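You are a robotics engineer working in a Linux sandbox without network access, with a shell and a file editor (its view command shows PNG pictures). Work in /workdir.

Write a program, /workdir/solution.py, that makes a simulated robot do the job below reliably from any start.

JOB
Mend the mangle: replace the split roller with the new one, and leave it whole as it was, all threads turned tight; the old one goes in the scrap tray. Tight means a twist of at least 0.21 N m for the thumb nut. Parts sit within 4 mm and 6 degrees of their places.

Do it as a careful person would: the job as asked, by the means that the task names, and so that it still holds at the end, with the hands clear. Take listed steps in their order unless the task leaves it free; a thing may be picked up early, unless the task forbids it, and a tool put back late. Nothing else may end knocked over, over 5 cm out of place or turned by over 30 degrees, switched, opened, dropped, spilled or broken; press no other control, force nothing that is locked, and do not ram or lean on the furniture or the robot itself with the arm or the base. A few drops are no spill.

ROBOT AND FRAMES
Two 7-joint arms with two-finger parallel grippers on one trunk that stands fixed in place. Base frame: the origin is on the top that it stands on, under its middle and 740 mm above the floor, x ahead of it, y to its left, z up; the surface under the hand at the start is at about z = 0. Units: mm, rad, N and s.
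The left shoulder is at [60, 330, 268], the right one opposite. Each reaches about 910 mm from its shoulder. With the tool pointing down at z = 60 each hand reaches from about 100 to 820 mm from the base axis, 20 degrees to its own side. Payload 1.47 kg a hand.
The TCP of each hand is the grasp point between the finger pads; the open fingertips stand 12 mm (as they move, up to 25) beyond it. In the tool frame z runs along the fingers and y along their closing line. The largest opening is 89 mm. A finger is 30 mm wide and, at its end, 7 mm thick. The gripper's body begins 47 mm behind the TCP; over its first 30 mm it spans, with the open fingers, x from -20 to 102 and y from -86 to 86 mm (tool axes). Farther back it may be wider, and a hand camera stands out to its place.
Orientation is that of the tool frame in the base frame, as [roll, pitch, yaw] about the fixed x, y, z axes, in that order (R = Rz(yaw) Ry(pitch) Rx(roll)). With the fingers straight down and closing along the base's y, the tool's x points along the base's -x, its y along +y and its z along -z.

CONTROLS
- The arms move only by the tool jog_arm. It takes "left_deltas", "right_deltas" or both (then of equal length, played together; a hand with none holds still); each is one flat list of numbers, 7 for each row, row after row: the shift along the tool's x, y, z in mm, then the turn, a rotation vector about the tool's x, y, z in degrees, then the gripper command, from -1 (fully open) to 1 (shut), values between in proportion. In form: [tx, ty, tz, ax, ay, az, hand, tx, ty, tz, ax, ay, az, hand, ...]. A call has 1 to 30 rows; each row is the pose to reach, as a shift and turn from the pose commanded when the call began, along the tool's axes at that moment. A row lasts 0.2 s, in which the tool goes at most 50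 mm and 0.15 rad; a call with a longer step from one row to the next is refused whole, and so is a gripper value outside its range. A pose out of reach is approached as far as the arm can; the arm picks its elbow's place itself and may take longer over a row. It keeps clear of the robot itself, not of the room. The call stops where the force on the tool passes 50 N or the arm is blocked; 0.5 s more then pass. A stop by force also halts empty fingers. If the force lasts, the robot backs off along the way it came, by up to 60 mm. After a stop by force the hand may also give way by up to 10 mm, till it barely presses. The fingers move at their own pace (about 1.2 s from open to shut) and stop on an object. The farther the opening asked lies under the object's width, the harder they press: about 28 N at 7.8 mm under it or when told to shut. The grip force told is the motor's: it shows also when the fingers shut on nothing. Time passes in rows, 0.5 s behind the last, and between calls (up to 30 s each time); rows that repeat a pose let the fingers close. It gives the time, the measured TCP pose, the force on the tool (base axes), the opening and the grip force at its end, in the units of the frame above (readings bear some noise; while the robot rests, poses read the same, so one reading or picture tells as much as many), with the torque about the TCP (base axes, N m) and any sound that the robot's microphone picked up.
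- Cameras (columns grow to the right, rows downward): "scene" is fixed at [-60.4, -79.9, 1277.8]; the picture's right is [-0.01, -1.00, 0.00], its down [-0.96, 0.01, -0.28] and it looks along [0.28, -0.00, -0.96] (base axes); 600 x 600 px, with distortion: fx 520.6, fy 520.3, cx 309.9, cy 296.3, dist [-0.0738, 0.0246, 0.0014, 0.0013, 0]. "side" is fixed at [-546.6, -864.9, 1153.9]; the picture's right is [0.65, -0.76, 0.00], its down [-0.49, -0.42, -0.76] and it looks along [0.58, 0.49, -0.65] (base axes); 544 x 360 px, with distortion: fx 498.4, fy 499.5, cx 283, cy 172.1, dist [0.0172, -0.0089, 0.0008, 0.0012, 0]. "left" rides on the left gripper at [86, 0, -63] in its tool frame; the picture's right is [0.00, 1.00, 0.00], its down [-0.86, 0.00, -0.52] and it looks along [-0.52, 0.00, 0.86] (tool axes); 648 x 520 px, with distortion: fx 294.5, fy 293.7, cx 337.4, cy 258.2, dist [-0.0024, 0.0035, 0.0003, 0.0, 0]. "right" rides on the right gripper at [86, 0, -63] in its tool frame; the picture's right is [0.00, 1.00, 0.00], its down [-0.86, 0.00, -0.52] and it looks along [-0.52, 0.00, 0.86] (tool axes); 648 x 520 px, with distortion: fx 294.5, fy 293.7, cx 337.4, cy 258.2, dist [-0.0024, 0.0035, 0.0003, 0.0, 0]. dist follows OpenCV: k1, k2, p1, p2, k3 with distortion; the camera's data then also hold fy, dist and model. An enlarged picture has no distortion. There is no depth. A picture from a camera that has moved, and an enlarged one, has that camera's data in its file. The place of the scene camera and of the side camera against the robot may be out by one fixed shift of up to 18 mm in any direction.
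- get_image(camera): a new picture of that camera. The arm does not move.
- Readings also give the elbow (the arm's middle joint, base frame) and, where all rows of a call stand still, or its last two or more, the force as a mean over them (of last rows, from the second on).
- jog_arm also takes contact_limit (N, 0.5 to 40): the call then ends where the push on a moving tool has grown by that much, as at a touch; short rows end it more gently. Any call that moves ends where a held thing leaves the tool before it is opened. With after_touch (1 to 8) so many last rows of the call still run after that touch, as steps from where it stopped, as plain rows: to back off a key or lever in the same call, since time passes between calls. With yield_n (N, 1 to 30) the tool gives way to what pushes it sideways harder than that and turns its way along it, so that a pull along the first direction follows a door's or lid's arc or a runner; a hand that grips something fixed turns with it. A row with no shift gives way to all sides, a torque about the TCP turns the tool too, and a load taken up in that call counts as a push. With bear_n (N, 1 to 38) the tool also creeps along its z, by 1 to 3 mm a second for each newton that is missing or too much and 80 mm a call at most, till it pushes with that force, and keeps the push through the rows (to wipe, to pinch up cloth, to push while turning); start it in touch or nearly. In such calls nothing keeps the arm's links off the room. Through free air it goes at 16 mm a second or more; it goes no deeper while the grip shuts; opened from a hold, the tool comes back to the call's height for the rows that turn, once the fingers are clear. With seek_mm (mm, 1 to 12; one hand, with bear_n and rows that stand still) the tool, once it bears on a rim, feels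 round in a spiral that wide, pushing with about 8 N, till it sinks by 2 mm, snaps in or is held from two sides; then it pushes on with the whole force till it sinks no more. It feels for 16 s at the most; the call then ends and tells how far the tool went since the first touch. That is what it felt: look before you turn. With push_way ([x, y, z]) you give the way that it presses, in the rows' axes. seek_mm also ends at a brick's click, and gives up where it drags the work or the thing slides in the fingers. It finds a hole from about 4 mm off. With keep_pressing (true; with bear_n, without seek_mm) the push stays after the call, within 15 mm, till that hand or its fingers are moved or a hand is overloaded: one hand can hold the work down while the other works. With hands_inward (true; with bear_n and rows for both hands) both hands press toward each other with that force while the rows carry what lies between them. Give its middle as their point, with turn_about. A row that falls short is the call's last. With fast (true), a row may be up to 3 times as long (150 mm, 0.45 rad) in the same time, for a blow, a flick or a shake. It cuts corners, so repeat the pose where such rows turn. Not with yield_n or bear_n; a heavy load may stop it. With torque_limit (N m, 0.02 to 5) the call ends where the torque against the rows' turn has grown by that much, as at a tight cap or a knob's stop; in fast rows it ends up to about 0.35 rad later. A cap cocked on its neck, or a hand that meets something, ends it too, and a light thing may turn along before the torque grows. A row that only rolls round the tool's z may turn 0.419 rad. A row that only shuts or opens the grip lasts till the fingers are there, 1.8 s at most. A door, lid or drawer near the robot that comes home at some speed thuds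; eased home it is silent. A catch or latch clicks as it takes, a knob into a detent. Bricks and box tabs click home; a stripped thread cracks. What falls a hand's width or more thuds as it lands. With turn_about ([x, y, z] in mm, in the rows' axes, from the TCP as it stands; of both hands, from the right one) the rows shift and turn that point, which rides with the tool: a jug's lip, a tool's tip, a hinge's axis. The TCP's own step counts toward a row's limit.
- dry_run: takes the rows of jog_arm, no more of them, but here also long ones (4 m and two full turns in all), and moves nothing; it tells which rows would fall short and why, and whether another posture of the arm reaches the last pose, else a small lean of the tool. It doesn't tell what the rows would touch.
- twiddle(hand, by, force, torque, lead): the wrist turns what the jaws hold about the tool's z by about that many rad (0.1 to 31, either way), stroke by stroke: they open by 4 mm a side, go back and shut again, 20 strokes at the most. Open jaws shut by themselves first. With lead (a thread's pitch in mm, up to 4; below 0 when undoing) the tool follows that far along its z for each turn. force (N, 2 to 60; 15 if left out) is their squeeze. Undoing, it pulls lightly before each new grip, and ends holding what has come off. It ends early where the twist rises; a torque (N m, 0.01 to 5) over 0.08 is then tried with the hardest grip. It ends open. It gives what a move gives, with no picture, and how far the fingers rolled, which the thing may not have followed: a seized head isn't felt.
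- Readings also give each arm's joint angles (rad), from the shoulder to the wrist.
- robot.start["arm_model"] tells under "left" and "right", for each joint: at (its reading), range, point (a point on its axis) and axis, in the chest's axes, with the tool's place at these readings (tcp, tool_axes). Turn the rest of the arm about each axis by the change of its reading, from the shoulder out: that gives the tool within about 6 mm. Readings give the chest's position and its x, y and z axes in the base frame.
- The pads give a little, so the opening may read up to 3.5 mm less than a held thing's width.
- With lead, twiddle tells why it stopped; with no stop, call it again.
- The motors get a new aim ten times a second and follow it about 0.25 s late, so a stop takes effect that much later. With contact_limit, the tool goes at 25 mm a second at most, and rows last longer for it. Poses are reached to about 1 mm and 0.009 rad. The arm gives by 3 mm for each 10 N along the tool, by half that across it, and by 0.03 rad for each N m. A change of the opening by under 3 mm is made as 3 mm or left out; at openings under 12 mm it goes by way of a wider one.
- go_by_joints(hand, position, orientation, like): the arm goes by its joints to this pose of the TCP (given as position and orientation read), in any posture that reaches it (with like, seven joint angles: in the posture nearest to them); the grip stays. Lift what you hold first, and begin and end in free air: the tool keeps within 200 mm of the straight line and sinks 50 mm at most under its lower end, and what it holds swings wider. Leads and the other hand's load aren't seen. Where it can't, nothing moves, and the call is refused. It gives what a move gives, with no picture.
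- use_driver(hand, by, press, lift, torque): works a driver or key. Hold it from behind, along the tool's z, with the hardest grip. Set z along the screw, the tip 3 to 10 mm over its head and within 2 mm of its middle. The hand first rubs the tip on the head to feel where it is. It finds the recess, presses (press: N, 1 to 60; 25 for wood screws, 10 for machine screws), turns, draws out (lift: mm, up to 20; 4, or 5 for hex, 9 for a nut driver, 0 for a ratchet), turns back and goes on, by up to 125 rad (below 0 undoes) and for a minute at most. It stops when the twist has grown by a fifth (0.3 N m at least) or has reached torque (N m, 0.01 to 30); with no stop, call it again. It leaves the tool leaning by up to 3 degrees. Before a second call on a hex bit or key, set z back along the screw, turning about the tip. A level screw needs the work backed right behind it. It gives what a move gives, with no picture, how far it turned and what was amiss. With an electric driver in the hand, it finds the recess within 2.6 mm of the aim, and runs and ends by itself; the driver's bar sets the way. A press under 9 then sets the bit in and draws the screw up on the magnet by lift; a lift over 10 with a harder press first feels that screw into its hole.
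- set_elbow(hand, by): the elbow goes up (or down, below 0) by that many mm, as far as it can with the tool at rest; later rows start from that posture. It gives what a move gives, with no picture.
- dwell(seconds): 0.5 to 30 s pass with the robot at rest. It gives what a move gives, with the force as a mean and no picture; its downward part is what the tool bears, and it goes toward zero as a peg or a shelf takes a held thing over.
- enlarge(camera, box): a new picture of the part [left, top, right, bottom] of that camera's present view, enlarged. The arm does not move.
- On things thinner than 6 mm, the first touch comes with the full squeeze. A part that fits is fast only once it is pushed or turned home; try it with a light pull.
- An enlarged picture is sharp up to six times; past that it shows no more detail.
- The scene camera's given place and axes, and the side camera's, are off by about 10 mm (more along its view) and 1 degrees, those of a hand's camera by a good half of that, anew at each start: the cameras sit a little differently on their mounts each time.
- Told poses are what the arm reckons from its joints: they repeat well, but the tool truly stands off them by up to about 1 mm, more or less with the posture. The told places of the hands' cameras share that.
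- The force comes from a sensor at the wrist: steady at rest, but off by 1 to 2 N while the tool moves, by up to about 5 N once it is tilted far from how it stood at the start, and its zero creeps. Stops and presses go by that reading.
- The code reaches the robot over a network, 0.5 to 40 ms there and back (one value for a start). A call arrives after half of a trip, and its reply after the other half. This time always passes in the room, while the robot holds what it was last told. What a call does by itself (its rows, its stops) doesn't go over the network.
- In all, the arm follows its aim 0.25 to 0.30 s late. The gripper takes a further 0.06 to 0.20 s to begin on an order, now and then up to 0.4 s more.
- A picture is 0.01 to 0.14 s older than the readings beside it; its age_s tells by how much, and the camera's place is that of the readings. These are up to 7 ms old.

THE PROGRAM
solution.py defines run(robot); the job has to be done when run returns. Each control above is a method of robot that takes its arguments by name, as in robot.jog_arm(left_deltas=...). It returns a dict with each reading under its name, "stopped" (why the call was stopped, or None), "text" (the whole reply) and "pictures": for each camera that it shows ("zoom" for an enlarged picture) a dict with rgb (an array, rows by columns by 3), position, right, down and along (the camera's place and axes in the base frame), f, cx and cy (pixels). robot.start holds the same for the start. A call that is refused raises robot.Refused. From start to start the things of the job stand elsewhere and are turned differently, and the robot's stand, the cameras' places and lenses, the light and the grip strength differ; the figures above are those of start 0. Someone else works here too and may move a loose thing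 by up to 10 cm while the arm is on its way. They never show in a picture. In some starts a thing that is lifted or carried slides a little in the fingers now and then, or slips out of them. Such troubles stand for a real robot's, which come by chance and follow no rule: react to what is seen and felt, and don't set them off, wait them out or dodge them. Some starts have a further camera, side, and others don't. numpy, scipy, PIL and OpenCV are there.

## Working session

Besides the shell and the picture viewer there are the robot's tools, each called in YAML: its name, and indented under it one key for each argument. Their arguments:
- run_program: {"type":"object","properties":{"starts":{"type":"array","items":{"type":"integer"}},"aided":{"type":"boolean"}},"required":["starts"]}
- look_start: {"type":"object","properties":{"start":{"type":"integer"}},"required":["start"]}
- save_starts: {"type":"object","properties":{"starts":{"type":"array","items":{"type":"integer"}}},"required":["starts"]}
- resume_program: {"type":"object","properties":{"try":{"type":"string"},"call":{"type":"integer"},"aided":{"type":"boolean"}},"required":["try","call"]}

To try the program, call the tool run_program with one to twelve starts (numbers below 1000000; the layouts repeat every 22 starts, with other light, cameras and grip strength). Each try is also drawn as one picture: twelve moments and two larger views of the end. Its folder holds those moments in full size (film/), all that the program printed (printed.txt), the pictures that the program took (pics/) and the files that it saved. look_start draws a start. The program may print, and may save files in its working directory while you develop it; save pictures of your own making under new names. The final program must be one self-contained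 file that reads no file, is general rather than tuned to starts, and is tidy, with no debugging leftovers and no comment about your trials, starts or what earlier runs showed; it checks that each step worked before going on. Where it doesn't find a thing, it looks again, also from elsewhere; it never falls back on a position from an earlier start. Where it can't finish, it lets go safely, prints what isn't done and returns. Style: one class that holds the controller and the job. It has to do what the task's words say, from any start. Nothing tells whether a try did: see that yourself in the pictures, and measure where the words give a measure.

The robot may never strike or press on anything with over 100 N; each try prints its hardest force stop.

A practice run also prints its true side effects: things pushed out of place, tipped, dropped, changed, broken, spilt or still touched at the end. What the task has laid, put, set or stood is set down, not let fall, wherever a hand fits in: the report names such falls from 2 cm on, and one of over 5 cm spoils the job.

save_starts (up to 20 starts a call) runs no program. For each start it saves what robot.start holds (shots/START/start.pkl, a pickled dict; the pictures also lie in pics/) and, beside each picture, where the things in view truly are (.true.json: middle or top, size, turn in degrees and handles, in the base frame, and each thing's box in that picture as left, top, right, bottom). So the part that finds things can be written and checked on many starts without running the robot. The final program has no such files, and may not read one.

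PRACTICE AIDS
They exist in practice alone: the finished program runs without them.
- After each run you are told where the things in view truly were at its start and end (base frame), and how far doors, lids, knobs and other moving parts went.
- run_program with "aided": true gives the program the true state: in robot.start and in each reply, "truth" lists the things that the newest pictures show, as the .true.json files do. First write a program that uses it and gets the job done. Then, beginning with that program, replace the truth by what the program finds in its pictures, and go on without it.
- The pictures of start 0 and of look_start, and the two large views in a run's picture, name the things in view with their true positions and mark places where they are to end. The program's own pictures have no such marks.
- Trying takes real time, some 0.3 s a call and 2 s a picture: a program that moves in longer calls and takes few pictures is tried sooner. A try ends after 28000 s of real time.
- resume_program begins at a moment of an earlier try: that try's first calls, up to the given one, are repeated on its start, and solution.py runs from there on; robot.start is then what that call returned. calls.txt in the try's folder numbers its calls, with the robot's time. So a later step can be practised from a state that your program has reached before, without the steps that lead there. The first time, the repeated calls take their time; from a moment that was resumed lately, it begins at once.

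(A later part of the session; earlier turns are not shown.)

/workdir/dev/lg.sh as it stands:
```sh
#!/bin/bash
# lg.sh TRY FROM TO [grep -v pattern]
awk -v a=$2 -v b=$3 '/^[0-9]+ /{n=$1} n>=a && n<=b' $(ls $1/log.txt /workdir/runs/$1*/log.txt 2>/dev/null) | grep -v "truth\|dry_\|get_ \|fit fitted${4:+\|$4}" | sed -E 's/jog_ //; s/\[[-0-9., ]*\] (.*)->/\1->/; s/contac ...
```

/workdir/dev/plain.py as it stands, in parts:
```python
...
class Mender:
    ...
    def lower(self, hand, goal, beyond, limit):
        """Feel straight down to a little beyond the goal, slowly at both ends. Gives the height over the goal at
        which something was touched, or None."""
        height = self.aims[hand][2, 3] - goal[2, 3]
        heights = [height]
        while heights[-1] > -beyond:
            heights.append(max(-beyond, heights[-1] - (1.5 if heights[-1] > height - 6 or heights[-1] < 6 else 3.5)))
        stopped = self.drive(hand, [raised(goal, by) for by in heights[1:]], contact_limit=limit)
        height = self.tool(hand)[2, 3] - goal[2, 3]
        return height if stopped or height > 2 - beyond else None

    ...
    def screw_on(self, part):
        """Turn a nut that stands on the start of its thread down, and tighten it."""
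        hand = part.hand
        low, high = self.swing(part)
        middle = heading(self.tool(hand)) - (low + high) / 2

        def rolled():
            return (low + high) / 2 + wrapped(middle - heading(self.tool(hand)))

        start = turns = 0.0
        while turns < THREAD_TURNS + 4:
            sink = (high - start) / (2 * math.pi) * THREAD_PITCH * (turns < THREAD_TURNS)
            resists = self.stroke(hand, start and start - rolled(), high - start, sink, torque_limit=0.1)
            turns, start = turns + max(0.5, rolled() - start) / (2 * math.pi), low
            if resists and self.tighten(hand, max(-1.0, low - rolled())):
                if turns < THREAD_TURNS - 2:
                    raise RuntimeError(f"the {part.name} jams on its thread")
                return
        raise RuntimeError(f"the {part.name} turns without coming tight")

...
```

```bash
cd /workdir; for s in 101 103 107 108 109; do echo == $s; grep -E "tighten|screw_on>stroke" runs/018_start$s/log.txt | sed -E 's/jog_ //; s/\[[-0-9., ]*\] (.*)->/\1->/; s/contact_limit/cl/; s/torque_limit/tl/; s/, /,/g; s/ +/ /g' | cut -c1-170 | grep -E "STOP|tighten" | head -60; done
```

```text
== 101
332 t573 L screw_on>stroke 30r {'tl': 0.1} -> [174.3,-97.9,246.7] (0.2 0.1 174.2) F[0.5,0.2,-0.6] T[0.02,-0.03,-0.06] w28.9 STOP 30 (left hand): the torque grew by the am
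333 t575 L screw_on>tighten 4r -> [174.1,-97.9,246.6] (0.2 0.2 -128.2) F[0.3,-0.1,-1.0] T[0.04,0.04,-0.01] w39.5 
334 t576 L tighten>grip 1r -> [175.0,-98.2,246.8] (0.3 0.2 -128.2) F[1.02,-1.43,-0.86] T[0.03,-0.04,0.03] w29.3 
335 t577 L screw_on>tighten 2r {'tl': 0.28} -> [175.0,-98.1,246.7] (0.3 0.2 -132.4) F[2.2,-1.5,-1.1] T[0.08,-0.05,0.12] w29.3 
336 t578 L screw_on>tighten 2r {'tl': 0.28} -> [175.0,-98.1,246.7] (0.3 0.2 -136.0) F[0.3,0.1,-0.4] T[-0.06,-0.01,0.17] w29.3 
337 t579 L screw_on>tighten 2r {'tl': 0.28} -> [175.0,-98.1,246.7] (0.3 0.1 -140.0) F[-0.2,0.1,-0.2] T[0.06,-0.05,0.21] w29.3 
338 t580 L screw_on>tighten 2r {'tl': 0.28} -> [175.0,-98.1,246.7] (0.2 0.1 -144.1) F[-1.2,1.5,0.7] T[-0.16,-0.05,0.31] w29.3 
339 t581 L screw_on>tighten 2r {'tl': 0.28} -> [175.0,-98.0,246.7] (0.2 0.0 -147.9) F[0.5,-3.0,-0.7] T[0.29,0.1,0.31] w29.3 
340 t582 L screw_on>tighten 2r {'tl': 0.28} -> [175.0,-98.1,246.6] (0.1 0.0 -151.7) F[-0.5,1.6,1.4] T[0.13,0.02,0.42] w29.3 
341 t583 L screw_on>tighten 2r {'tl': 0.28} -> [175.0,-98.0,246.6] (0.1 -0.1 -155.4) F[-0.5,-1.4,-0.5] T[-0.16,-0.09,0.46] w29.3 
342 t584 L screw_on>tighten 2r {'tl': 0.28} -> [174.6,-98.1,246.6] (0.1 0.0 -160.0) F[1.5,-0.8,-0.9] T[-0.04,-0.06,0.32] w29.6 
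343 t585 L screw_on>tighten 2r {'tl': 0.28} -> [174.4,-98.2,246.3] (0.0 0.0 -164.1) F[0.1,-0.4,-0.4] T[0.05,-0.02,0.29] w30.0 
344 t589 L screw_on>stroke 27r {'tl': 0.1} -> [175.1,-98.5,247.0] (-0.3 0.4 76.4) F[0.8,-2.0,-0.8] T[-0.05,-0.16,-0.15] w29.6 STOP 16 (left hand): the torque grew by the 
345 t591 L screw_on>tighten 4r -> [175.1,-97.5,246.7] (0.0 0.4 96.6) F[-0.2,0.0,-0.9] T[0.01,-0.04,-0.01] w39.9 
346 t592 L tighten>grip 1r -> [175.5,-97.4,246.8] (0.0 0.4 96.6) F[-0.11,0.02,-0.83] T[0.0,-0.06,-0.12] w30.0 
347 t593 L screw_on>tighten 2r {'tl': 0.28} -> [175.5,-97.3,246.8] (-0.0 0.4 92.8) F[-0.2,-0.1,-0.7] T[0.04,-0.03,0.15] w29.6 
348 t594 L screw_on>tighten 2r {'tl': 0.28} -> [175.6,-97.2,246.8] (-0.0 0.4 88.5) F[-0.4,-0.1,0.0] T[0.03,-0.02,0.03] w29.3 
349 t595 L screw_on>tighten 2r {'tl': 0.28} -> [175.6,-97.2,246.8] (-0.0 0.4 85.7) F[-0.2,-0.1,-0.2] T[0.11,-0.13,-0.3] w28.9 STOP 2 (left hand): the torque grew by the a
377 t668 L screw_on>stroke 30r {'tl': 0.1} -> [240.8,136.9,245.8] (0.1 0.1 -123.6) F[0.6,-1.1,-0.5] T[0.15,0.04,-0.13] w28.9 STOP 29 (left hand): the torque grew by the a
378 t670 L screw_on>tighten 4r -> [240.6,136.6,245.7] (0.2 0.2 -65.9) F[-0.6,-0.1,-0.7] T[0.04,-0.09,-0.01] w39.5 
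379 t671 L tighten>grip 1r -> [240.7,136.6,245.8] (0.2 0.2 -65.9) F[-0.1,-0.04,-0.55] T[0.07,-0.11,0.0] w29.3 
380 t672 L screw_on>tighten 2r {'tl': 0.28} -> [240.7,136.6,245.8] (0.2 0.2 -69.5) F[-1.2,-0.3,-0.1] T[0.02,-0.02,0.16] w29.3 
381 t673 L screw_on>tighten 2r {'tl': 0.28} -> [240.7,136.6,245.8] (0.2 0.2 -73.5) F[-0.4,-0.3,-1.0] T[0.08,-0.2,0.11] w29.3 
382 t674 L screw_on>tighten 2r {'tl': 0.28} -> [240.7,136.6,245.7] (0.2 0.2 -77.6) F[0.3,-0.5,-0.8] T[0.05,0.21,0.31] w29.3 
383 t675 L screw_on>tighten 2r {'tl': 0.28} -> [240.7,136.6,245.7] (0.1 0.2 -81.6) F[0.8,-0.5,-1.1] T[0.05,0.06,0.39] w29.3 
384 t676 L screw_on>tighten 2r {'tl': 0.28} -> [240.7,136.6,245.7] (0.1 0.1 -85.3) F[-0.4,-0.5,-0.9] T[0.06,-0.16,0.37] w29.3 
385 t677 L screw_on>tighten 2r {'tl': 0.28} -> [240.7,136.7,245.7] (0.1 0.1 -89.5) F[-0.9,-0.1,-0.5] T[0.01,-0.04,0.34] w29.6 
386 t678 L screw_on>tighten 2r {'tl': 0.28} -> [240.7,136.7,245.7] (0.1 0.1 -93.4) F[-0.4,-0.3,-0.7] T[0.04,-0.06,0.31] w29.6 
387 t679 L screw_on>tighten 2r {'tl': 0.28} -> [240.7,136.7,245.6] (0.1 0.1 -97.5) F[-0.3,0.1,-0.6] T[0.03,0.0,0.25] w30.0 
388 t680 L screw_on>tighten 2r {'tl': 0.28} -> [240.7,136.8,245.6] (0.1 0.1 -101.8) F[0.0,-0.3,-0.7] T[0.08,0.08,0.19] w30.0 
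389 t684 L screw_on>stroke 26r {'tl': 0.1} -> [240.6,136.9,245.7] (-0.2 0.0 118.2) F[0.3,-0.4,-0.6] T[0.04,-0.16,-0.17] w29.6 STOP 14 (left hand): the torque grew by the 
390 t686 L screw_on>tighten 4r -> [240.6,136.8,245.4] (-0.3 0.0 131.8) F[0.1,-0.1,-0.6] T[0.02,0.02,-0.03] w39.9 
391 t688 L tighten>grip 1r -> [240.6,136.8,245.5] (-0.3 0.0 131.8) F[0.1,0.03,-0.56] T[-0.06,0.05,0.07] w29.6 
392 t688 L screw_on>tighten 2r {'tl': 0.28} -> [240.7,136.7,245.5] (-0.3 0.0 128.1) F[-0.6,-0.7,-1.1] T[-0.06,0.02,0.23] w29.3 
393 t689 L screw_on>tighten 2r {'tl': 0.28} -> [240.7,136.8,245.5] (-0.2 0.1 124.2) F[-1.0,0.2,-0.5] T[0.0,-0.14,0.42] w29.3 
394 t690 L screw_on>tighten 2r {'tl': 0.28} -> [240.7,136.7,245.5] (-0.2 0.1 120.4) F[-0.7,-0.2,-0.5] T[-0.07,-0.06,0.45] w29.3 
395 t691 L screw_on>tighten 2r {'tl': 0.28} -> [240.6,136.9,245.5] (-0.2 0.1 116.1) F[-0.2,-0.9,-0.6] T[0.11,-0.01,0.34] w29.6 
396 t692 L screw_on>tighten 2r {'tl': 0.28} -> [240.6,136.9,245.4] (-0.1 0.1 112.2) F[-0.8,-0.5,-0.8] T[-0.02,0.01,0.3] w30.0 
397 t693 L screw_on>tighten 2r {'tl': 0.28} -> [240.7,136.8,245.4] (-0.1 0.2 108.3) F[-0.2,-0.4,-0.5] T[0.06,0.0,0.27] w30.0 
398 t694 L screw_on>tighten 2r {'tl': 0.28} -> [240.6,136.7,245.3] (-0.2 -0.2 104.1) F[-1.2,-0.3,-0.5] T[0.06,-0.11,0.19] w30.0 
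399 t695 L screw_on>tighten 2r {'tl': 0.28} -> [240.6,136.8,245.3] (-0.3 -0.2 99.6) F[-0.8,-0.2,-0.5] T[0.02,-0.09,0.15] w29.6 
400 t697 L screw_on>tighten 2r {'tl': 0.28} -> [240.6,136.8,245.3] (-0.3 -0.2 95.8) F[-0.6,-0.1,-0.7] T[0.02,-0.13,0.0] w29.3 
401 t700 L screw_on>stroke 18r {'tl': 0.1} -> [240.0,137.1,247.1] (-0.2 -0.2 129.4) F[-0.9,1.3,-0.9] T[0.18,-0.16,-0.38] w29.3 STOP 6 (left hand): the torque grew by the 
402 t702 L screw_on>tighten 4r -> [240.2,136.8,246.0] (-0.2 -0.2 131.6) F[-0.3,-0.4,-0.6] T[0.07,-0.06,-0.02] w39.5 
403 t703 L tighten>grip 1r -> [240.3,136.9,246.0] (-0.2 -0.2 131.6) F[0.0,-0.2,-0.5] T[0.14,-0.07,-0.02] w29.3 
404 t704 L screw_on>tighten 2r {'tl': 0.28} -> [240.4,136.8,246.0] (-0.2 -0.2 128.7) F[-0.4,0.4,-0.4] T[0.12,-0.12,-0.37] w28.9 STOP 2 (left hand): the torque grew by the
== 103
333 t620 R screw_on>stroke 30r {'tl': 0.1} -> [250.0,-201.5,243.5] (-0.0 -0.3 68.1) F[-0.6,-1.1,1.1] T[0.09,-0.14,-0.17] w28.8 STOP 24 (right hand): the torque grew by th
334 t622 R screw_on>tighten 4r -> [250.2,-201.9,243.3] (-0.2 -0.6 125.6) F[0.0,0.0,0.1] T[-0.01,0.01,0.0] w40.0 
335 t624 R tighten>grip 1r -> [250.1,-202.3,243.5] (0.0 -0.6 125.6) F[-0.98,-0.9,0.99] T[0.02,-0.11,-0.03] w29.1 
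336 t624 R screw_on>tighten 2r {'tl': 0.28} -> [250.1,-202.3,243.5] (0.0 -0.6 122.0) F[-1.0,0.3,-0.1] T[-0.06,-0.02,0.18] w29.1 
337 t626 R screw_on>tighten 2r {'tl': 0.28} -> [250.1,-202.3,243.5] (-0.0 -0.5 119.1) F[-1.8,-0.5,4.2] T[-0.17,0.04,-0.15] w29.1 STOP 2 (right hand): the torque grew by t
365 t702 R screw_on>stroke 30r {'tl': 0.1} -> [129.8,10.5,246.4] (0.2 0.0 -64.4) F[-0.3,0.4,0.4] T[-0.04,-0.07,-0.06] w29.4 STOP 30 (right hand): the torque grew by the a
366 t704 R screw_on>tighten 4r -> [130.0,10.5,246.1] (0.2 -0.1 -6.8) F[-0.3,-0.1,0.0] T[0.02,-0.03,0.0] w40.0 
367 t705 R tighten>grip 1r -> [129.9,10.1,246.0] (0.1 -0.1 -6.9) F[-0.38,-1.0,0.3] T[-0.02,-0.02,0.02] w30.1 
368 t706 R screw_on>tighten 2r {'tl': 0.28} -> [129.9,10.1,246.0] (0.1 -0.1 -10.7) F[-0.4,-0.3,0.0] T[-0.02,-0.08,0.11] w30.1 
369 t707 R screw_on>tighten 2r {'tl': 0.28} -> [129.9,10.1,246.0] (0.1 -0.1 -14.7) F[-0.4,0.0,0.3] T[-0.03,-0.04,0.15] w30.1 
370 t708 R screw_on>tighten 2r {'tl': 0.28} -> [129.9,10.1,246.0] (0.1 -0.1 -18.5) F[0.3,-0.3,0.5] T[-0.01,-0.07,0.25] w30.1 
371 t709 R screw_on>tighten 2r {'tl': 0.28} -> [129.9,10.2,246.0] (0.1 -0.1 -22.6) F[0.0,0.1,0.1] T[0.01,-0.02,0.28] w30.1 
372 t711 R screw_on>tighten 2r {'tl': 0.28} -> [129.8,10.4,245.7] (0.1 -0.1 -26.7) F[-3.1,-2.1,0.1] T[-0.01,-0.01,0.13] w30.1 
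373 t712 R screw_on>tighten 2r {'tl': 0.28} -> [130.2,10.3,245.4] (-0.0 -0.4 -30.8) F[-0.7,1.7,0.1] T[-0.07,0.06,0.22] w30.1 
374 t714 R screw_on>tighten 2r {'tl': 0.28} -> [130.0,10.2,245.3] (0.1 -0.1 -34.7) F[0.1,1.5,-2.3] T[0.03,-0.01,0.12] w29.4 
375 t715 R screw_on>tighten 2r {'tl': 0.28} -> [130.0,10.2,245.3] (0.1 -0.1 -39.2) F[0.1,1.0,-3.3] T[0.01,-0.03,0.08] w29.1 
376 t716 R screw_on>tighten 2r {'tl': 0.28} -> [130.0,10.3,245.3] (0.0 -0.2 -42.4) F[-2.3,-4.4,0.5] T[0.2,-0.09,-0.23] w28.8 STOP 2 (right hand): the torque grew by the a
== 107
394 t635 R screw_on>stroke 30r {'tl': 0.1} -> [250.4,-213.0,246.6] (-0.0 0.8 -104.4) F[1.2,0.0,0.2] T[-0.1,0.2,-0.26] w28.8 STOP 30 (right hand): the torque grew by the a
395 t637 R screw_on>tighten 4r -> [250.4,-213.3,245.9] (0.7 0.2 -45.9) F[0.1,0.6,-0.4] T[-0.1,0.02,0.0] w39.7 
396 t638 R tighten>grip 1r -> [250.3,-213.0,246.2] (0.7 0.2 -46.4) F[0.24,0.47,-0.33] T[-0.1,0.04,0.02] w29.1 
397 t639 R screw_on>tighten 2r {'tl': 0.28} -> [250.4,-213.0,246.2] (0.4 0.2 -48.5) F[-0.7,-0.1,0.0] T[0.02,-0.17,-0.07] w29.1 STOP 2 (right hand): the torque grew by the
430 t720 R screw_on>stroke 30r {'tl': 0.1} -> [134.5,1.5,246.0] (-0.1 0.2 84.9) F[0.1,0.7,-0.2] T[-0.13,-0.04,-0.09] w30.1 STOP 23 (right hand): the torque grew by the am
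431 t722 R screw_on>tighten 4r -> [134.8,1.3,246.0] (-0.2 0.2 142.8) F[0.2,0.2,-0.1] T[-0.03,0.01,0.01] w40.0 
432 t723 R tighten>grip 1r -> [134.9,1.3,246.0] (-0.2 0.2 142.3) F[0.44,0.68,-0.22] T[-0.06,0.03,0.04] w29.4 
433 t724 R screw_on>tighten 2r {'tl': 0.28} -> [134.9,1.3,246.0] (-0.2 0.2 138.5) F[0.4,-0.4,0.5] T[-0.02,0.08,0.08] w29.4 
434 t725 R screw_on>tighten 2r {'tl': 0.28} -> [134.8,1.4,246.0] (-0.0 0.2 134.7) F[-0.1,0.1,0.0] T[-0.04,-0.05,0.2] w29.4 
435 t726 R screw_on>tighten 2r {'tl': 0.28} -> [134.7,1.5,246.0] (-0.0 0.2 130.4) F[-0.3,0.2,0.1] T[-0.04,-0.03,0.09] w29.4 
436 t727 R screw_on>tighten 2r {'tl': 0.28} -> [134.8,1.3,246.0] (-0.0 0.2 126.6) F[0.4,0.0,0.1] T[-0.07,0.03,0.13] w29.1 
437 t728 R screw_on>tighten 2r {'tl': 0.28} -> [134.8,1.3,246.0] (0.0 0.2 122.7) F[0.3,0.4,-0.3] T[-0.06,0.01,0.21] w29.1 
438 t728 R screw_on>tighten 2r {'tl': 0.28} -> [134.7,1.3,246.0] (0.0 0.2 118.7) F[0.0,0.8,-0.3] T[-0.09,-0.05,0.25] w29.1 
439 t730 R screw_on>tighten 2r {'tl': 0.28} -> [134.6,1.5,246.0] (0.0 0.2 114.9) F[0.4,0.4,0.0] T[-0.03,0.05,0.28] w28.8 
440 t730 R screw_on>tighten 2r {'tl': 0.28} -> [134.7,1.4,246.0] (-0.0 0.2 110.9) F[0.1,0.1,0.2] T[-0.06,0.02,0.44] w29.1 
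441 t731 R screw_on>tighten 2r {'tl': 0.28} -> [134.6,1.6,246.0] (-0.0 0.2 107.0) F[0.4,0.3,0.3] T[-0.07,0.0,0.43] w29.1 
443 t744 R screw_on>stroke 30r {'tl': 0.1} -> [134.2,1.3,247.1] (-0.0 0.0 -148.0) F[0.2,0.0,-0.1] T[-0.08,-0.05,-0.13] w29.4 STOP 19 (right hand): the torque grew by the 
444 t746 R screw_on>tighten 4r -> [134.0,1.5,245.9] (-0.0 0.1 -120.3) F[0.2,0.4,-0.3] T[-0.06,0.0,0.01] w40.0 
445 t747 R tighten>grip 1r -> [134.4,1.3,245.9] (0.1 0.0 -120.3) F[0.82,-0.16,-0.03] T[0.05,0.14,0.03] w29.4 
446 t748 R screw_on>tighten 2r {'tl': 0.28} -> [134.4,1.3,245.8] (0.2 0.1 -121.1) F[0.2,0.5,-0.2] T[-0.13,-0.06,-0.18] w30.1 STOP 2 (right hand): the torque grew by the a
== 108
359 t627 L screw_on>stroke 30r {'tl': 0.1} -> [189.5,-108.9,245.7] (-0.0 0.1 -155.3) F[1.6,-0.5,0.4] T[0.0,-0.02,-0.11] w28.9 STOP 29 (left hand): the torque grew by the 
360 t629 L screw_on>tighten 4r -> [189.8,-109.1,245.3] (0.0 0.1 -97.8) F[-0.1,-0.4,0.5] T[0.04,-0.02,0.01] w40.3 
361 t630 L tighten>grip 1r -> [189.6,-109.1,245.4] (0.0 0.1 -97.8) F[-0.17,-0.33,0.67] T[0.03,-0.01,0.02] w29.2 
362 t631 L screw_on>tighten 2r {'tl': 0.28} -> [189.6,-109.1,245.4] (0.0 0.1 -101.5) F[-0.1,0.1,0.8] T[0.04,-0.05,0.21] w29.2 
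363 t632 L screw_on>tighten 2r {'tl': 0.28} -> [189.6,-109.1,245.4] (-0.1 0.1 -105.3) F[0.2,-2.0,0.4] T[-0.08,0.0,0.3] w29.2 
364 t633 L screw_on>tighten 2r {'tl': 0.28} -> [189.6,-109.1,245.3] (-0.1 0.0 -109.3) F[-1.5,1.0,1.9] T[0.11,-0.08,0.26] w29.2 
365 t634 L screw_on>tighten 2r {'tl': 0.28} -> [189.6,-109.1,245.3] (0.0 0.0 -113.1) F[1.0,-3.8,0.5] T[0.11,0.17,0.32] w29.2 
366 t636 L screw_on>tighten 2r {'tl': 0.28} -> [189.7,-108.8,245.2] (-0.0 0.0 -117.5) F[0.5,-0.3,0.3] T[-0.04,-0.12,0.24] w29.6 
367 t637 L screw_on>tighten 2r {'tl': 0.28} -> [189.9,-108.3,245.4] (-0.0 0.0 -121.1) F[1.3,-1.3,-2.6] T[0.0,-0.04,0.35] w29.6 
368 t638 L screw_on>tighten 2r {'tl': 0.28} -> [189.2,-109.2,245.0] (-0.0 0.1 -125.2) F[-0.9,0.2,-1.5] T[-0.04,-0.1,0.29] w30.0 
369 t639 L screw_on>tighten 2r {'tl': 0.28} -> [189.5,-108.8,245.1] (-0.0 0.1 -129.3) F[1.2,-0.5,-2.6] T[0.16,0.14,0.18] w30.0 
370 t640 L screw_on>tighten 2r {'tl': 0.28} -> [189.3,-109.0,245.1] (0.1 0.1 -133.4) F[-0.1,-1.0,-2.7] T[0.01,0.01,0.22] w29.6 
371 t645 L screw_on>stroke 27r {'tl': 0.1} -> [189.3,-108.6,247.0] (-0.2 -0.1 90.7) F[0.5,1.1,1.3] T[0.08,-0.01,-0.05] w29.2 STOP 16 (left hand): the torque grew by the a
372 t648 L screw_on>tighten 4r -> [189.3,-109.1,245.6] (-0.3 -0.1 115.9) F[0.2,-0.3,0.6] T[0.04,0.01,-0.01] w39.6 
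373 t649 L tighten>grip 1r -> [189.5,-109.0,245.6] (-0.3 -0.1 115.9) F[0.39,-0.18,0.7] T[0.02,0.17,0.01] w29.6 
374 t650 L screw_on>tighten 2r {'tl': 0.28} -> [189.4,-109.0,245.1] (-0.3 0.0 115.4) F[0.7,-0.1,0.6] T[0.02,-0.01,-0.15] w29.6 STOP 2 (left hand): the torque grew by the 
480 t863 R screw_on>stroke 8r {'tl': 0.1} -> [180.3,134.5,244.8] (-0.2 0.0 -151.2) F[-0.9,0.5,0.4] T[-0.01,-0.05,-0.08] w29.6 STOP 8 (right hand): the torque grew by the 
481 t865 R screw_on>tighten 4r -> [181.0,134.3,244.7] (-0.2 0.0 -119.2) F[-0.2,-0.1,0.3] T[-0.02,-0.06,-0.02] w39.6 
482 t866 R tighten>grip 1r -> [180.1,134.6,244.8] (-0.2 0.0 -119.5) F[-0.96,-0.14,0.35] T[-0.02,-0.1,0.0] w29.6 
483 t867 R screw_on>tighten 2r {'tl': 0.28} -> [180.1,134.6,244.8] (-0.2 0.0 -123.2) F[-1.0,-0.2,0.4] T[0.01,-0.13,0.06] w29.6 
484 t868 R screw_on>tighten 2r {'tl': 0.28} -> [180.1,134.6,244.8] (-0.2 0.0 -127.4) F[-0.4,-0.6,0.6] T[0.02,-0.04,0.08] w29.6 
485 t870 R screw_on>tighten 2r {'tl': 0.28} -> [180.1,134.6,244.8] (-0.2 0.0 -131.6) F[-0.1,0.0,0.0] T[0.04,-0.02,0.03] w29.6 
486 t871 R screw_on>tighten 2r {'tl': 0.28} -> [180.1,134.6,244.7] (-0.2 0.0 -135.2) F[0.1,0.4,-2.7] T[0.02,-0.12,0.2] w29.6 
487 t872 R screw_on>tighten 2r {'tl': 0.28} -> [180.0,134.4,244.7] (-0.2 -0.1 -139.5) F[-0.3,-0.1,-2.8] T[-0.05,-0.11,0.14] w29.6 
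488 t873 R screw_on>tighten 2r {'tl': 0.28} -> [179.7,134.3,244.7] (-0.1 -0.1 -143.4) F[-0.7,-0.6,-3.1] T[-0.02,-0.11,0.16] w29.2 
489 t874 R screw_on>tighten 2r {'tl': 0.28} -> [179.8,134.4,244.7] (-0.1 -0.1 -147.1) F[-0.4,-0.2,-3.0] T[0.02,-0.17,0.21] w29.2 
490 t875 R screw_on>tighten 2r {'tl': 0.28} -> [179.8,134.4,244.6] (-0.0 -0.2 -151.2) F[-0.7,-0.7,-2.7] T[-0.02,-0.15,0.29] w28.9 
491 t876 R screw_on>tighten 2r {'tl': 0.28} -> [180.1,134.5,244.6] (-0.1 -0.2 -154.9) F[-2.9,0.4,-2.8] T[-0.03,-0.03,0.35] w28.9 
492 t879 R screw_on>stroke 7r {'tl': 0.1} -> [180.8,135.0,246.2] (-0.4 -0.1 -127.2) F[-0.4,1.4,0.3] T[0.07,-0.03,-0.4] w29.2 STOP 6 (right hand): the torque grew by the a
493 t882 R screw_on>tighten 4r -> [180.9,135.0,245.9] (-0.4 -0.1 -118.9) F[-0.1,-0.2,0.7] T[0.0,-0.04,0.0] w39.6 
494 t883 R tighten>grip 1r -> [180.6,134.9,244.9] (-0.4 -0.1 -118.4) F[-0.7,-0.1,0.29] T[-0.08,-0.1,-0.01] w29.6 
495 t884 R screw_on>tighten 2r {'tl': 0.28} -> [180.5,134.7,244.6] (-0.3 -0.2 -122.3) F[-0.6,0.2,0.4] T[-0.02,-0.11,0.17] w29.6 
496 t886 R screw_on>tighten 2r {'tl': 0.28} -> [180.2,134.4,244.5] (-0.2 -0.3 -126.6) F[-0.8,-3.4,0.1] T[0.1,0.01,-0.12] w29.2 
497 t888 R screw_on>tighten 2r {'tl': 0.28} -> [180.7,134.8,244.6] (-0.4 -0.1 -130.2) F[0.2,0.8,-2.5] T[0.12,0.12,0.11] w29.2 
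498 t889 R screw_on>tighten 2r {'tl': 0.28} -> [180.6,134.7,244.7] (-0.3 -0.1 -133.9) F[0.5,0.5,-3.1] T[0.0,-0.1,0.53] w29.2 
499 t890 R screw_on>tighten 2r {'tl': 0.28} -> [180.6,134.7,244.7] (-0.2 -0.1 -137.6) F[0.3,-0.2,-3.2] T[0.09,-0.04,0.51] w29.2 
500 t890 R screw_on>tighten 2r {'tl': 0.28} -> [180.6,134.6,244.6] (-0.2 -0.1 -142.2) F[0.2,-0.4,-3.1] T[-0.03,-0.15,0.32] w29.6 
501 t892 R screw_on>tighten 2r {'tl': 0.28} -> [180.4,134.5,244.5] (-0.1 -0.1 -146.1) F[-0.1,-0.2,-3.1] T[0.0,-0.07,0.33] w29.6 
502 t892 R screw_on>tighten 2r {'tl': 0.28} -> [180.6,134.6,244.5] (-0.1 -0.1 -150.1) F[0.4,-0.3,-3.6] T[0.08,-0.07,0.18] w30.0 
503 t894 R screw_on>tighten 2r {'tl': 0.28} -> [180.1,134.4,244.6] (0.0 -0.2 -154.3) F[-1.2,-0.9,-2.5] T[-0.08,-0.11,0.21] w29.6 
504 t896 R screw_on>stroke 7r {'tl': 0.1} -> [180.7,134.9,247.7] (0.1 0.2 -140.9) F[-0.7,-0.5,0.6] T[-0.04,-0.09,-0.15] w29.6 STOP 7 (right hand): the torque grew by the 
505 t899 R screw_on>tighten 4r -> [180.9,134.9,245.3] (0.1 0.2 -119.1) F[-0.1,-0.2,0.3] T[-0.02,-0.04,0.0] w40.0 
506 t900 R tighten>grip 1r -> [180.6,135.2,246.1] (0.1 0.2 -119.1) F[-0.62,0.08,0.3] T[-0.05,-0.11,-0.02] w30.0 
507 t901 R screw_on>tighten 2r {'tl': 0.28} -> [180.9,135.4,246.1] (0.0 0.1 -122.6) F[-3.0,0.3,0.3] T[0.01,-0.13,0.14] w30.0 
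508 t902 R screw_on>tighten 2r {'tl': 0.28} -> [180.9,135.4,246.1] (-0.1 0.1 -127.0) F[-1.1,-0.2,0.5] T[-0.01,-0.06,0.15] w29.6 
509 t903 R screw_on>tighten 2r {'tl': 0.28} -> [181.1,135.4,246.1] (-0.1 0.1 -130.9) F[-0.6,0.0,0.2] T[-0.02,-0.1,0.03] w29.2 
510 t904 R screw_on>tighten 2r {'tl': 0.28} -> [181.1,135.4,246.1] (-0.0 0.1 -134.3) F[-0.4,-0.2,0.2] T[0.1,-0.01,-0.34] w28.9 STOP 2 (right hand): the torque grew by the
== 109
307 t536 L screw_on>stroke 30r {'tl': 0.1} -> [208.5,-98.5,246.3] (-0.1 0.0 61.5) F[0.8,2.8,1.2] T[0.07,0.1,-0.06] w29.2 STOP 20 (left hand): the torque grew by the amoun
308 t538 L screw_on>tighten 4r -> [208.2,-98.9,246.1] (-0.1 0.1 99.7) F[0.3,-0.4,-0.2] T[0.06,0.03,0.0] w39.6 
309 t539 L tighten>grip 1r -> [208.1,-98.9,246.1] (-0.1 0.1 99.5) F[0.06,-0.41,-0.14] T[0.04,0.04,0.0] w29.6 
310 t540 L screw_on>tighten 2r {'tl': 0.28} -> [208.1,-98.9,246.1] (0.0 0.1 95.7) F[0.0,-0.7,-0.4] T[0.07,0.03,0.06] w29.6 
311 t541 L screw_on>tighten 2r {'tl': 0.28} -> [208.1,-98.8,246.1] (0.0 0.1 91.6) F[0.2,-0.3,-0.3] T[0.03,0.03,0.1] w29.6 
312 t542 L screw_on>tighten 2r {'tl': 0.28} -> [208.2,-98.9,246.1] (-0.0 0.1 87.7) F[0.3,-0.7,-0.3] T[0.09,-0.01,0.08] w29.6 
313 t543 L screw_on>tighten 2r {'tl': 0.28} -> [208.2,-98.8,246.0] (0.0 0.1 83.8) F[0.6,-0.4,-0.3] T[0.06,0.1,0.15] w29.6 
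314 t545 L screw_on>tighten 2r {'tl': 0.28} -> [208.1,-98.8,245.6] (-0.1 0.0 79.7) F[0.9,-0.5,-0.6] T[0.06,-0.03,0.03] w29.2 
315 t546 L screw_on>tighten 2r {'tl': 0.28} -> [208.2,-98.4,245.6] (-0.1 -0.1 75.9) F[2.6,1.4,-1.8] T[0.07,0.03,0.19] w29.2 
316 t547 L screw_on>tighten 2r {'tl': 0.28} -> [208.3,-98.4,245.6] (-0.1 0.0 72.0) F[2.6,1.2,-2.4] T[0.03,-0.03,0.28] w29.2 
317 t548 L screw_on>tighten 2r {'tl': 0.28} -> [208.3,-98.5,245.6] (-0.1 0.0 68.0) F[2.4,2.2,-1.7] T[0.08,0.06,0.31] w28.8 
318 t549 L screw_on>tighten 2r {'tl': 0.28} -> [208.3,-98.6,245.6] (-0.1 0.1 64.1) F[2.7,1.7,-2.0] T[0.12,0.06,0.4] w28.8 
320 t560 L screw_on>stroke 30r {'tl': 0.1} -> [208.2,-98.6,247.1] (-0.1 0.0 73.2) F[0.3,0.1,-0.1] T[0.03,0.03,-0.18] w29.6 STOP 19 (left hand): the torque grew by the amo
321 t563 L screw_on>tighten 4r -> [208.1,-98.5,245.6] (-0.1 0.0 99.9) F[0.3,-0.5,-0.4] T[0.07,0.05,0.0] w40.0 
322 t564 L tighten>grip 1r -> [208.0,-98.5,245.6] (0.0 0.0 99.9) F[-0.11,-0.47,-0.2] T[0.13,0.14,-0.05] w30.0 
323 t565 L screw_on>tighten 2r {'tl': 0.28} -> [208.0,-98.5,245.2] (0.0 0.0 99.0) F[0.5,0.0,-0.3] T[-0.02,0.04,-0.22] w30.0 STOP 2 (left hand): the torque grew by the amo
351 t641 L screw_on>stroke 30r {'tl': 0.1} -> [142.8,135.3,245.6] (0.3 -0.2 173.7) F[0.4,-1.1,-0.2] T[0.09,0.01,-0.14] w29.2 STOP 30 (left hand): the torque grew by the a
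352 t643 L screw_on>tighten 4r -> [142.6,135.5,245.8] (-0.2 0.0 -128.8) F[0.7,0.1,0.1] T[-0.02,0.1,-0.01] w40.4 
353 t645 L tighten>grip 1r -> [142.6,135.5,245.9] (-0.2 0.0 -128.9) F[0.61,0.02,0.1] T[0.14,0.07,0.01] w29.2 
354 t646 L screw_on>tighten 2r {'tl': 0.28} -> [142.6,135.5,245.9] (-0.1 0.0 -132.4) F[-0.4,-1.4,-0.3] T[-0.08,-0.15,0.13] w29.2 
355 t647 L screw_on>tighten 2r {'tl': 0.28} -> [142.7,135.5,245.7] (-0.3 -0.1 -136.5) F[-0.5,2.1,0.3] T[-0.22,-0.02,0.23] w29.2 
356 t648 L screw_on>tighten 2r {'tl': 0.28} -> [142.7,135.5,245.6] (-0.2 -0.2 -140.3) F[0.4,-1.8,-0.1] T[-0.03,-0.06,0.24] w29.2 
357 t648 L screw_on>tighten 2r {'tl': 0.28} -> [142.7,135.5,245.5] (-0.2 -0.1 -144.1) F[-0.2,-1.1,-0.2] T[0.24,0.11,0.41] w29.2 
358 t649 L screw_on>tighten 2r {'tl': 0.28} -> [142.7,135.5,245.4] (-0.1 -0.1 -148.3) F[1.5,-1.0,-0.2] T[0.31,0.14,0.39] w29.2 
359 t651 L screw_on>tighten 2r {'tl': 0.28} -> [142.8,135.9,244.9] (-0.1 -0.1 -152.8) F[0.4,0.4,-1.8] T[-0.1,0.03,0.3] w29.6 
360 t652 L screw_on>tighten 2r {'tl': 0.28} -> [143.0,136.0,244.7] (0.0 -0.1 -156.5) F[1.4,-0.5,-3.2] T[0.08,0.07,0.34] w29.6 
361 t653 L screw_on>tighten 2r {'tl': 0.28} -> [142.5,135.8,244.7] (-0.0 -0.5 -160.5) F[-0.3,-1.1,-3.5] T[-0.02,0.02,0.29] w30.0 
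362 t654 L screw_on>tighten 2r {'tl': 0.28} -> [142.6,135.8,244.7] (0.0 -0.5 -164.6) F[0.4,-0.8,-3.4] T[-0.03,0.03,0.22] w30.0 
363 t659 L screw_on>stroke 28r {'tl': 0.1} -> [142.0,135.2,246.7] (-0.0 0.1 81.5) F[1.5,-1.3,0.2] T[-0.02,0.3,-0.13] w29.2 STOP 17 (left hand): the torque grew by the amo
364 t662 L screw_on>tighten 4r -> [141.8,135.3,246.5] (-0.1 0.1 115.0) F[-0.2,0.1,-0.1] T[-0.02,-0.04,0.0] w39.6 
365 t663 L tighten>grip 1r -> [142.0,135.4,245.7] (-0.1 0.1 115.0) F[0.88,0.34,-0.09] T[-0.04,0.02,0.01] w29.2 
366 t664 L screw_on>tighten 2r {'tl': 0.28} -> [142.0,135.4,245.6] (-0.1 0.1 111.4) F[0.3,-1.2,0.0] T[0.01,0.02,0.16] w29.2 
367 t666 L screw_on>tighten 2r {'tl': 0.28} -> [142.0,135.4,245.5] (-0.2 0.1 107.0) F[0.4,-0.3,-0.1] T[0.13,-0.17,0.1] w29.2 
368 t667 L screw_on>tighten 2r {'tl': 0.28} -> [142.0,135.4,245.5] (-0.1 0.1 104.5) F[-0.8,1.4,-0.1] T[-0.01,-0.12,-0.29] w29.2 STOP 2 (left hand): the torque grew by the
```

```bash
cd /workdir; W=330 dev/lg.sh 018_start111 18 60 | cut -c1-330 | head -50; grep -h "TEXT" runs/018*/log.txt | sed -E 's/.*TEXT//; s/[-0-9.]+/N/g' | sort | uniq -c | sort -rn | head -20
```

```text
18 t30 R step_aside>go 28r -> [249.0,-580.0,450.5] (0.2 0.1 -100.1) F[-0.5,-0.4,0.1] T[0.07,-0.06,-0.01] w88.7 
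20 t32 L look_at>go 10r -> [237.4,329.4,369.7] (0.1 -0.1 90.0) F[0.3,0.7,-0.7] T[-0.09,0.05,0.01] w88.7 
 fit measure_mangle FRAME [21] (241.9 246.4 -8.9 | -0.8 0.0 98.2) moved [ 0.79 -4.52 -9.06] [-0.82 0.03 0.25] share 0.89 n 871
 mangle (237.5 245.0 0.1 | -0.0 0.0 98.1) seen (237.4 244.9 -0.3 | 0.0 0.0 98.1) mount [ 1.3 4.78 -6.61] [-0.1 -0.66 -0.31]
23 t39 L look_at>go 30r -> [164.4,202.9,370.0] (-0.1 0.2 -150.1) F[0.2,0.5,-0.4] T[-0.08,0.04,0.01] w88.7 
24 t40 L look_at>go 1r -> [164.5,202.8,370.1] (-0.0 0.2 -149.9) F[0.2,0.6,-0.3] T[-0.08,0.03,0.01] w88.7 
 fit measure_mangle FRAME [25] (237.5 245.6 -0.2 | -0.1 0.0 98.0) moved [ 0.56 -0.02 -0.3 ] [-0.06 0.02 -0.03] share 0.78 n 943
 mangle (237.3 245.2 0.1 | -0.0 0.0 98.1) seen (237.2 245.3 -0.0 | 0.0 0.0 98.0) mount [ 1.03 4.9 -6.92] [-0.07 -0.66 -0.3 ]
27 t44 L look_at>go 17r -> [310.5,203.5,369.6] (-0.2 -0.1 -30.0) F[0.4,0.7,-0.3] T[-0.1,0.07,0.0] w88.7 
 fit measure_mangle FRAME [28] (236.7 245.1 0.1 | 0.2 0.0 98.0) moved [0.03 0.56 0.01] [ 0.19 0.04 -0.02] share 0.86 n 922
 mangle (237.3 245.2 0.1 | 0.0 0.0 98.1) seen (237.3 245.2 0.1 | 0.0 0.0 98.0) mount [ 1.31 5.1 -7.02] [-0.03 -0.7 -0.32]
 find leaflet True None [21,25,28] (456.2 -325.1 1.0 | 1.7 0.0 93.4) was None shares [0.37,0.32]
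 find scrap tray True None [21,25,28] (366.7 513.6 -0.0 | -0.0 -0.0 173.9) was None shares [0.6,0.47,0.34]
 find new roller True None [21,25,28] (273.6 -230.6 26.7 | 0.0 0.1 108.5) was None shares [0.76,0.47,0.43]
 find roller rest True 200 [21,25,28] (348.6 -250.2 -0.0 | -0.0 -0.0 -179.4) was (273.6 -230.6 0.0 | 0.0 0.0 108.5) shares [0.6,0.59,0.3]
30 t48 L approach>go 7r -> [200.5,360.9,326.4] (-0.1 0.2 -22.0) F[0.3,0.5,0.0] T[-0.07,0.05,0.0] w41.6 
 fit measure_mangle FRAME [31] (238.3 246.5 0.8 | 0.0 -0.1 98.0) moved [ 1.18 -1.16 0.7 ] [ 0.04 -0.07 -0.09] share 0.91 n 497
 mangle (237.3 245.3 0.1 | 0.0 0.0 97.7) seen (237.4 245.5 0.6 | 0.0 0.0 97.6) mount [ 2.56 4.99 -6.94] [-0.04 -0.9 -0.01]
33 t49 L take>move 2r -> [201.6,362.1,283.8] (-0.1 0.3 -21.9) F[0.1,0.6,-0.2] T[-0.09,0.03,0.01] w41.6 
34 t51 L take>move 8r {'cl': 5} -> [202.0,362.0,246.8] (-0.1 0.2 -22.0) F[0.2,0.5,-0.4] T[-0.08,0.03,0.01] w41.6 
35 t52 L take>grip 1r -> [201.4,361.5,246.4] (-0.1 -0.3 -21.9) F[0.47,1.17,-0.06] T[-0.07,0.03,0.01] w30.0 
41 t55 L unscrew>stroke 20r -> [202.6,361.5,247.1] (-0.1 -0.1 -155.7) F[-0.1,0.4,-0.5] T[-0.07,-0.01,0.01] w40.1 
42 t56 L unscrew>stroke 26r -> [202.2,361.7,246.6] (0.0 0.0 -155.6) F[-0.1,0.5,-0.4] T[-0.08,-0.01,0.01] w40.1 
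43 t57 L unscrew>stroke 26r -> [202.2,361.7,246.6] (0.0 0.0 -155.6) F[0.0,0.5,-0.4] T[-0.08,0.0,0.01] w40.1 
44 t58 L unscrew>stroke 26r -> [202.2,361.7,246.6] (0.0 0.0 -155.6) F[0.0,0.5,-0.3] T[-0.07,0.01,0.01] w40.1 
45 t59 L unscrew>stroke 26r -> [202.2,361.7,246.6] (0.0 0.0 -155.6) F[-0.1,0.5,-0.4] T[-0.08,0.01,0.01] w40.1 
46 t60 L unscrew>stroke 26r -> [202.2,361.7,246.6] (0.0 0.0 -155.6) F[-0.1,0.5,-0.4] T[-0.09,-0.01,0.01] w40.1 
47 t61 L unscrew>stroke 26r -> [202.2,361.7,246.6] (0.0 0.0 -155.6) F[0.0,0.5,-0.2] T[-0.07,0.02,0.01] w40.1 
48 t62 L unscrew>stroke 26r -> [202.2,361.7,246.6] (0.0 0.0 -155.6) F[0.0,0.5,-0.3] T[-0.08,0.0,0.0] w40.1 
49 t63 L take>unscrew 4r {'cl': 5} -> [202.1,361.8,247.1] (0.0 0.0 -155.7) F[1.9,0.1,-3.2] T[0.08,0.15,-0.06] w29.3 
50 t64 L rise>move 4r {'cl': 8.6} -> [202.1,361.8,247.2] (-0.1 0.0 -155.7) F[-2.0,1.1,-0.1] T[-0.33,-0.13,0.0] w29.3 STOP 2 
51 t65 L draw_out>move 1r -> [202.1,361.8,247.2] (-0.0 0.1 -155.7) F[-0.3,1.3,1.9] T[-0.08,0.14,0.02] w29.3 
52 t66 L rise>move 4r {'cl': 8.6} -> [202.1,361.8,247.2] (-0.0 0.0 -155.7) F[-0.1,0.9,-0.1] T[-0.15,-0.09,0.02] w29.3 STOP 3 
53 t67 L draw_out>move 1r -> [202.1,361.8,247.2] (-0.0 0.0 -155.7) F[-1.2,0.8,2.5] T[-0.26,-0.12,0.02] w29.3 
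54 t68 L rise>move 4r {'cl': 8.6} -> [201.8,362.0,247.1] (-0.0 0.0 -155.7) F[0.8,-0.6,0.2] T[0.14,0.2,-0.1] w29.3 STOP 3 
55 t69 L draw_out>move 1r -> [201.8,362.0,247.1] (-0.0 0.0 -155.7) F[0.1,-0.3,1.5] T[0.16,0.2,-0.09] w29.3 
56 t70 L rise>move 4r {'cl': 8.6} -> [201.9,362.0,247.1] (-0.1 0.0 -155.7) F[1.1,0.7,-0.4] T[-0.04,0.16,-0.01] w29.3 STOP 3 
57 t70 L draw_out>move 1r -> [201.9,362.0,247.1] (-0.1 0.0 -155.7) F[-0.5,1.4,1.4] T[-0.18,-0.01,0.1] w29.3 
##### Trying again: the first thumb nut sticks in the mangle.
59 t72 L bring>back_off 3r -> [201.4,362.0,315.1] (-0.0 0.2 -155.6) F[0.4,0.7,-0.5] T[-0.08,0.08,0.01] w0.0 STOP 3 (left hand): the held thing left the tool; the commanded pose is now the measured one
##### Trying again: the first thumb nut has slipped out of the fingers.
60 t73 L back_off>grip 1r -> [201.5,362.1,315.0] (-0.0 0.1 -155.7) F[0.34,0.48,-0.32] T[-0.06,0.06,0.0] w42.4 
    260  head pan, tilt: [N, N]
      3  the left upper arm leant on something, up to N N|hardest press of base, trunk or arm so far: N N
      1  the right tool went since the first touch: [N, N, N]
```

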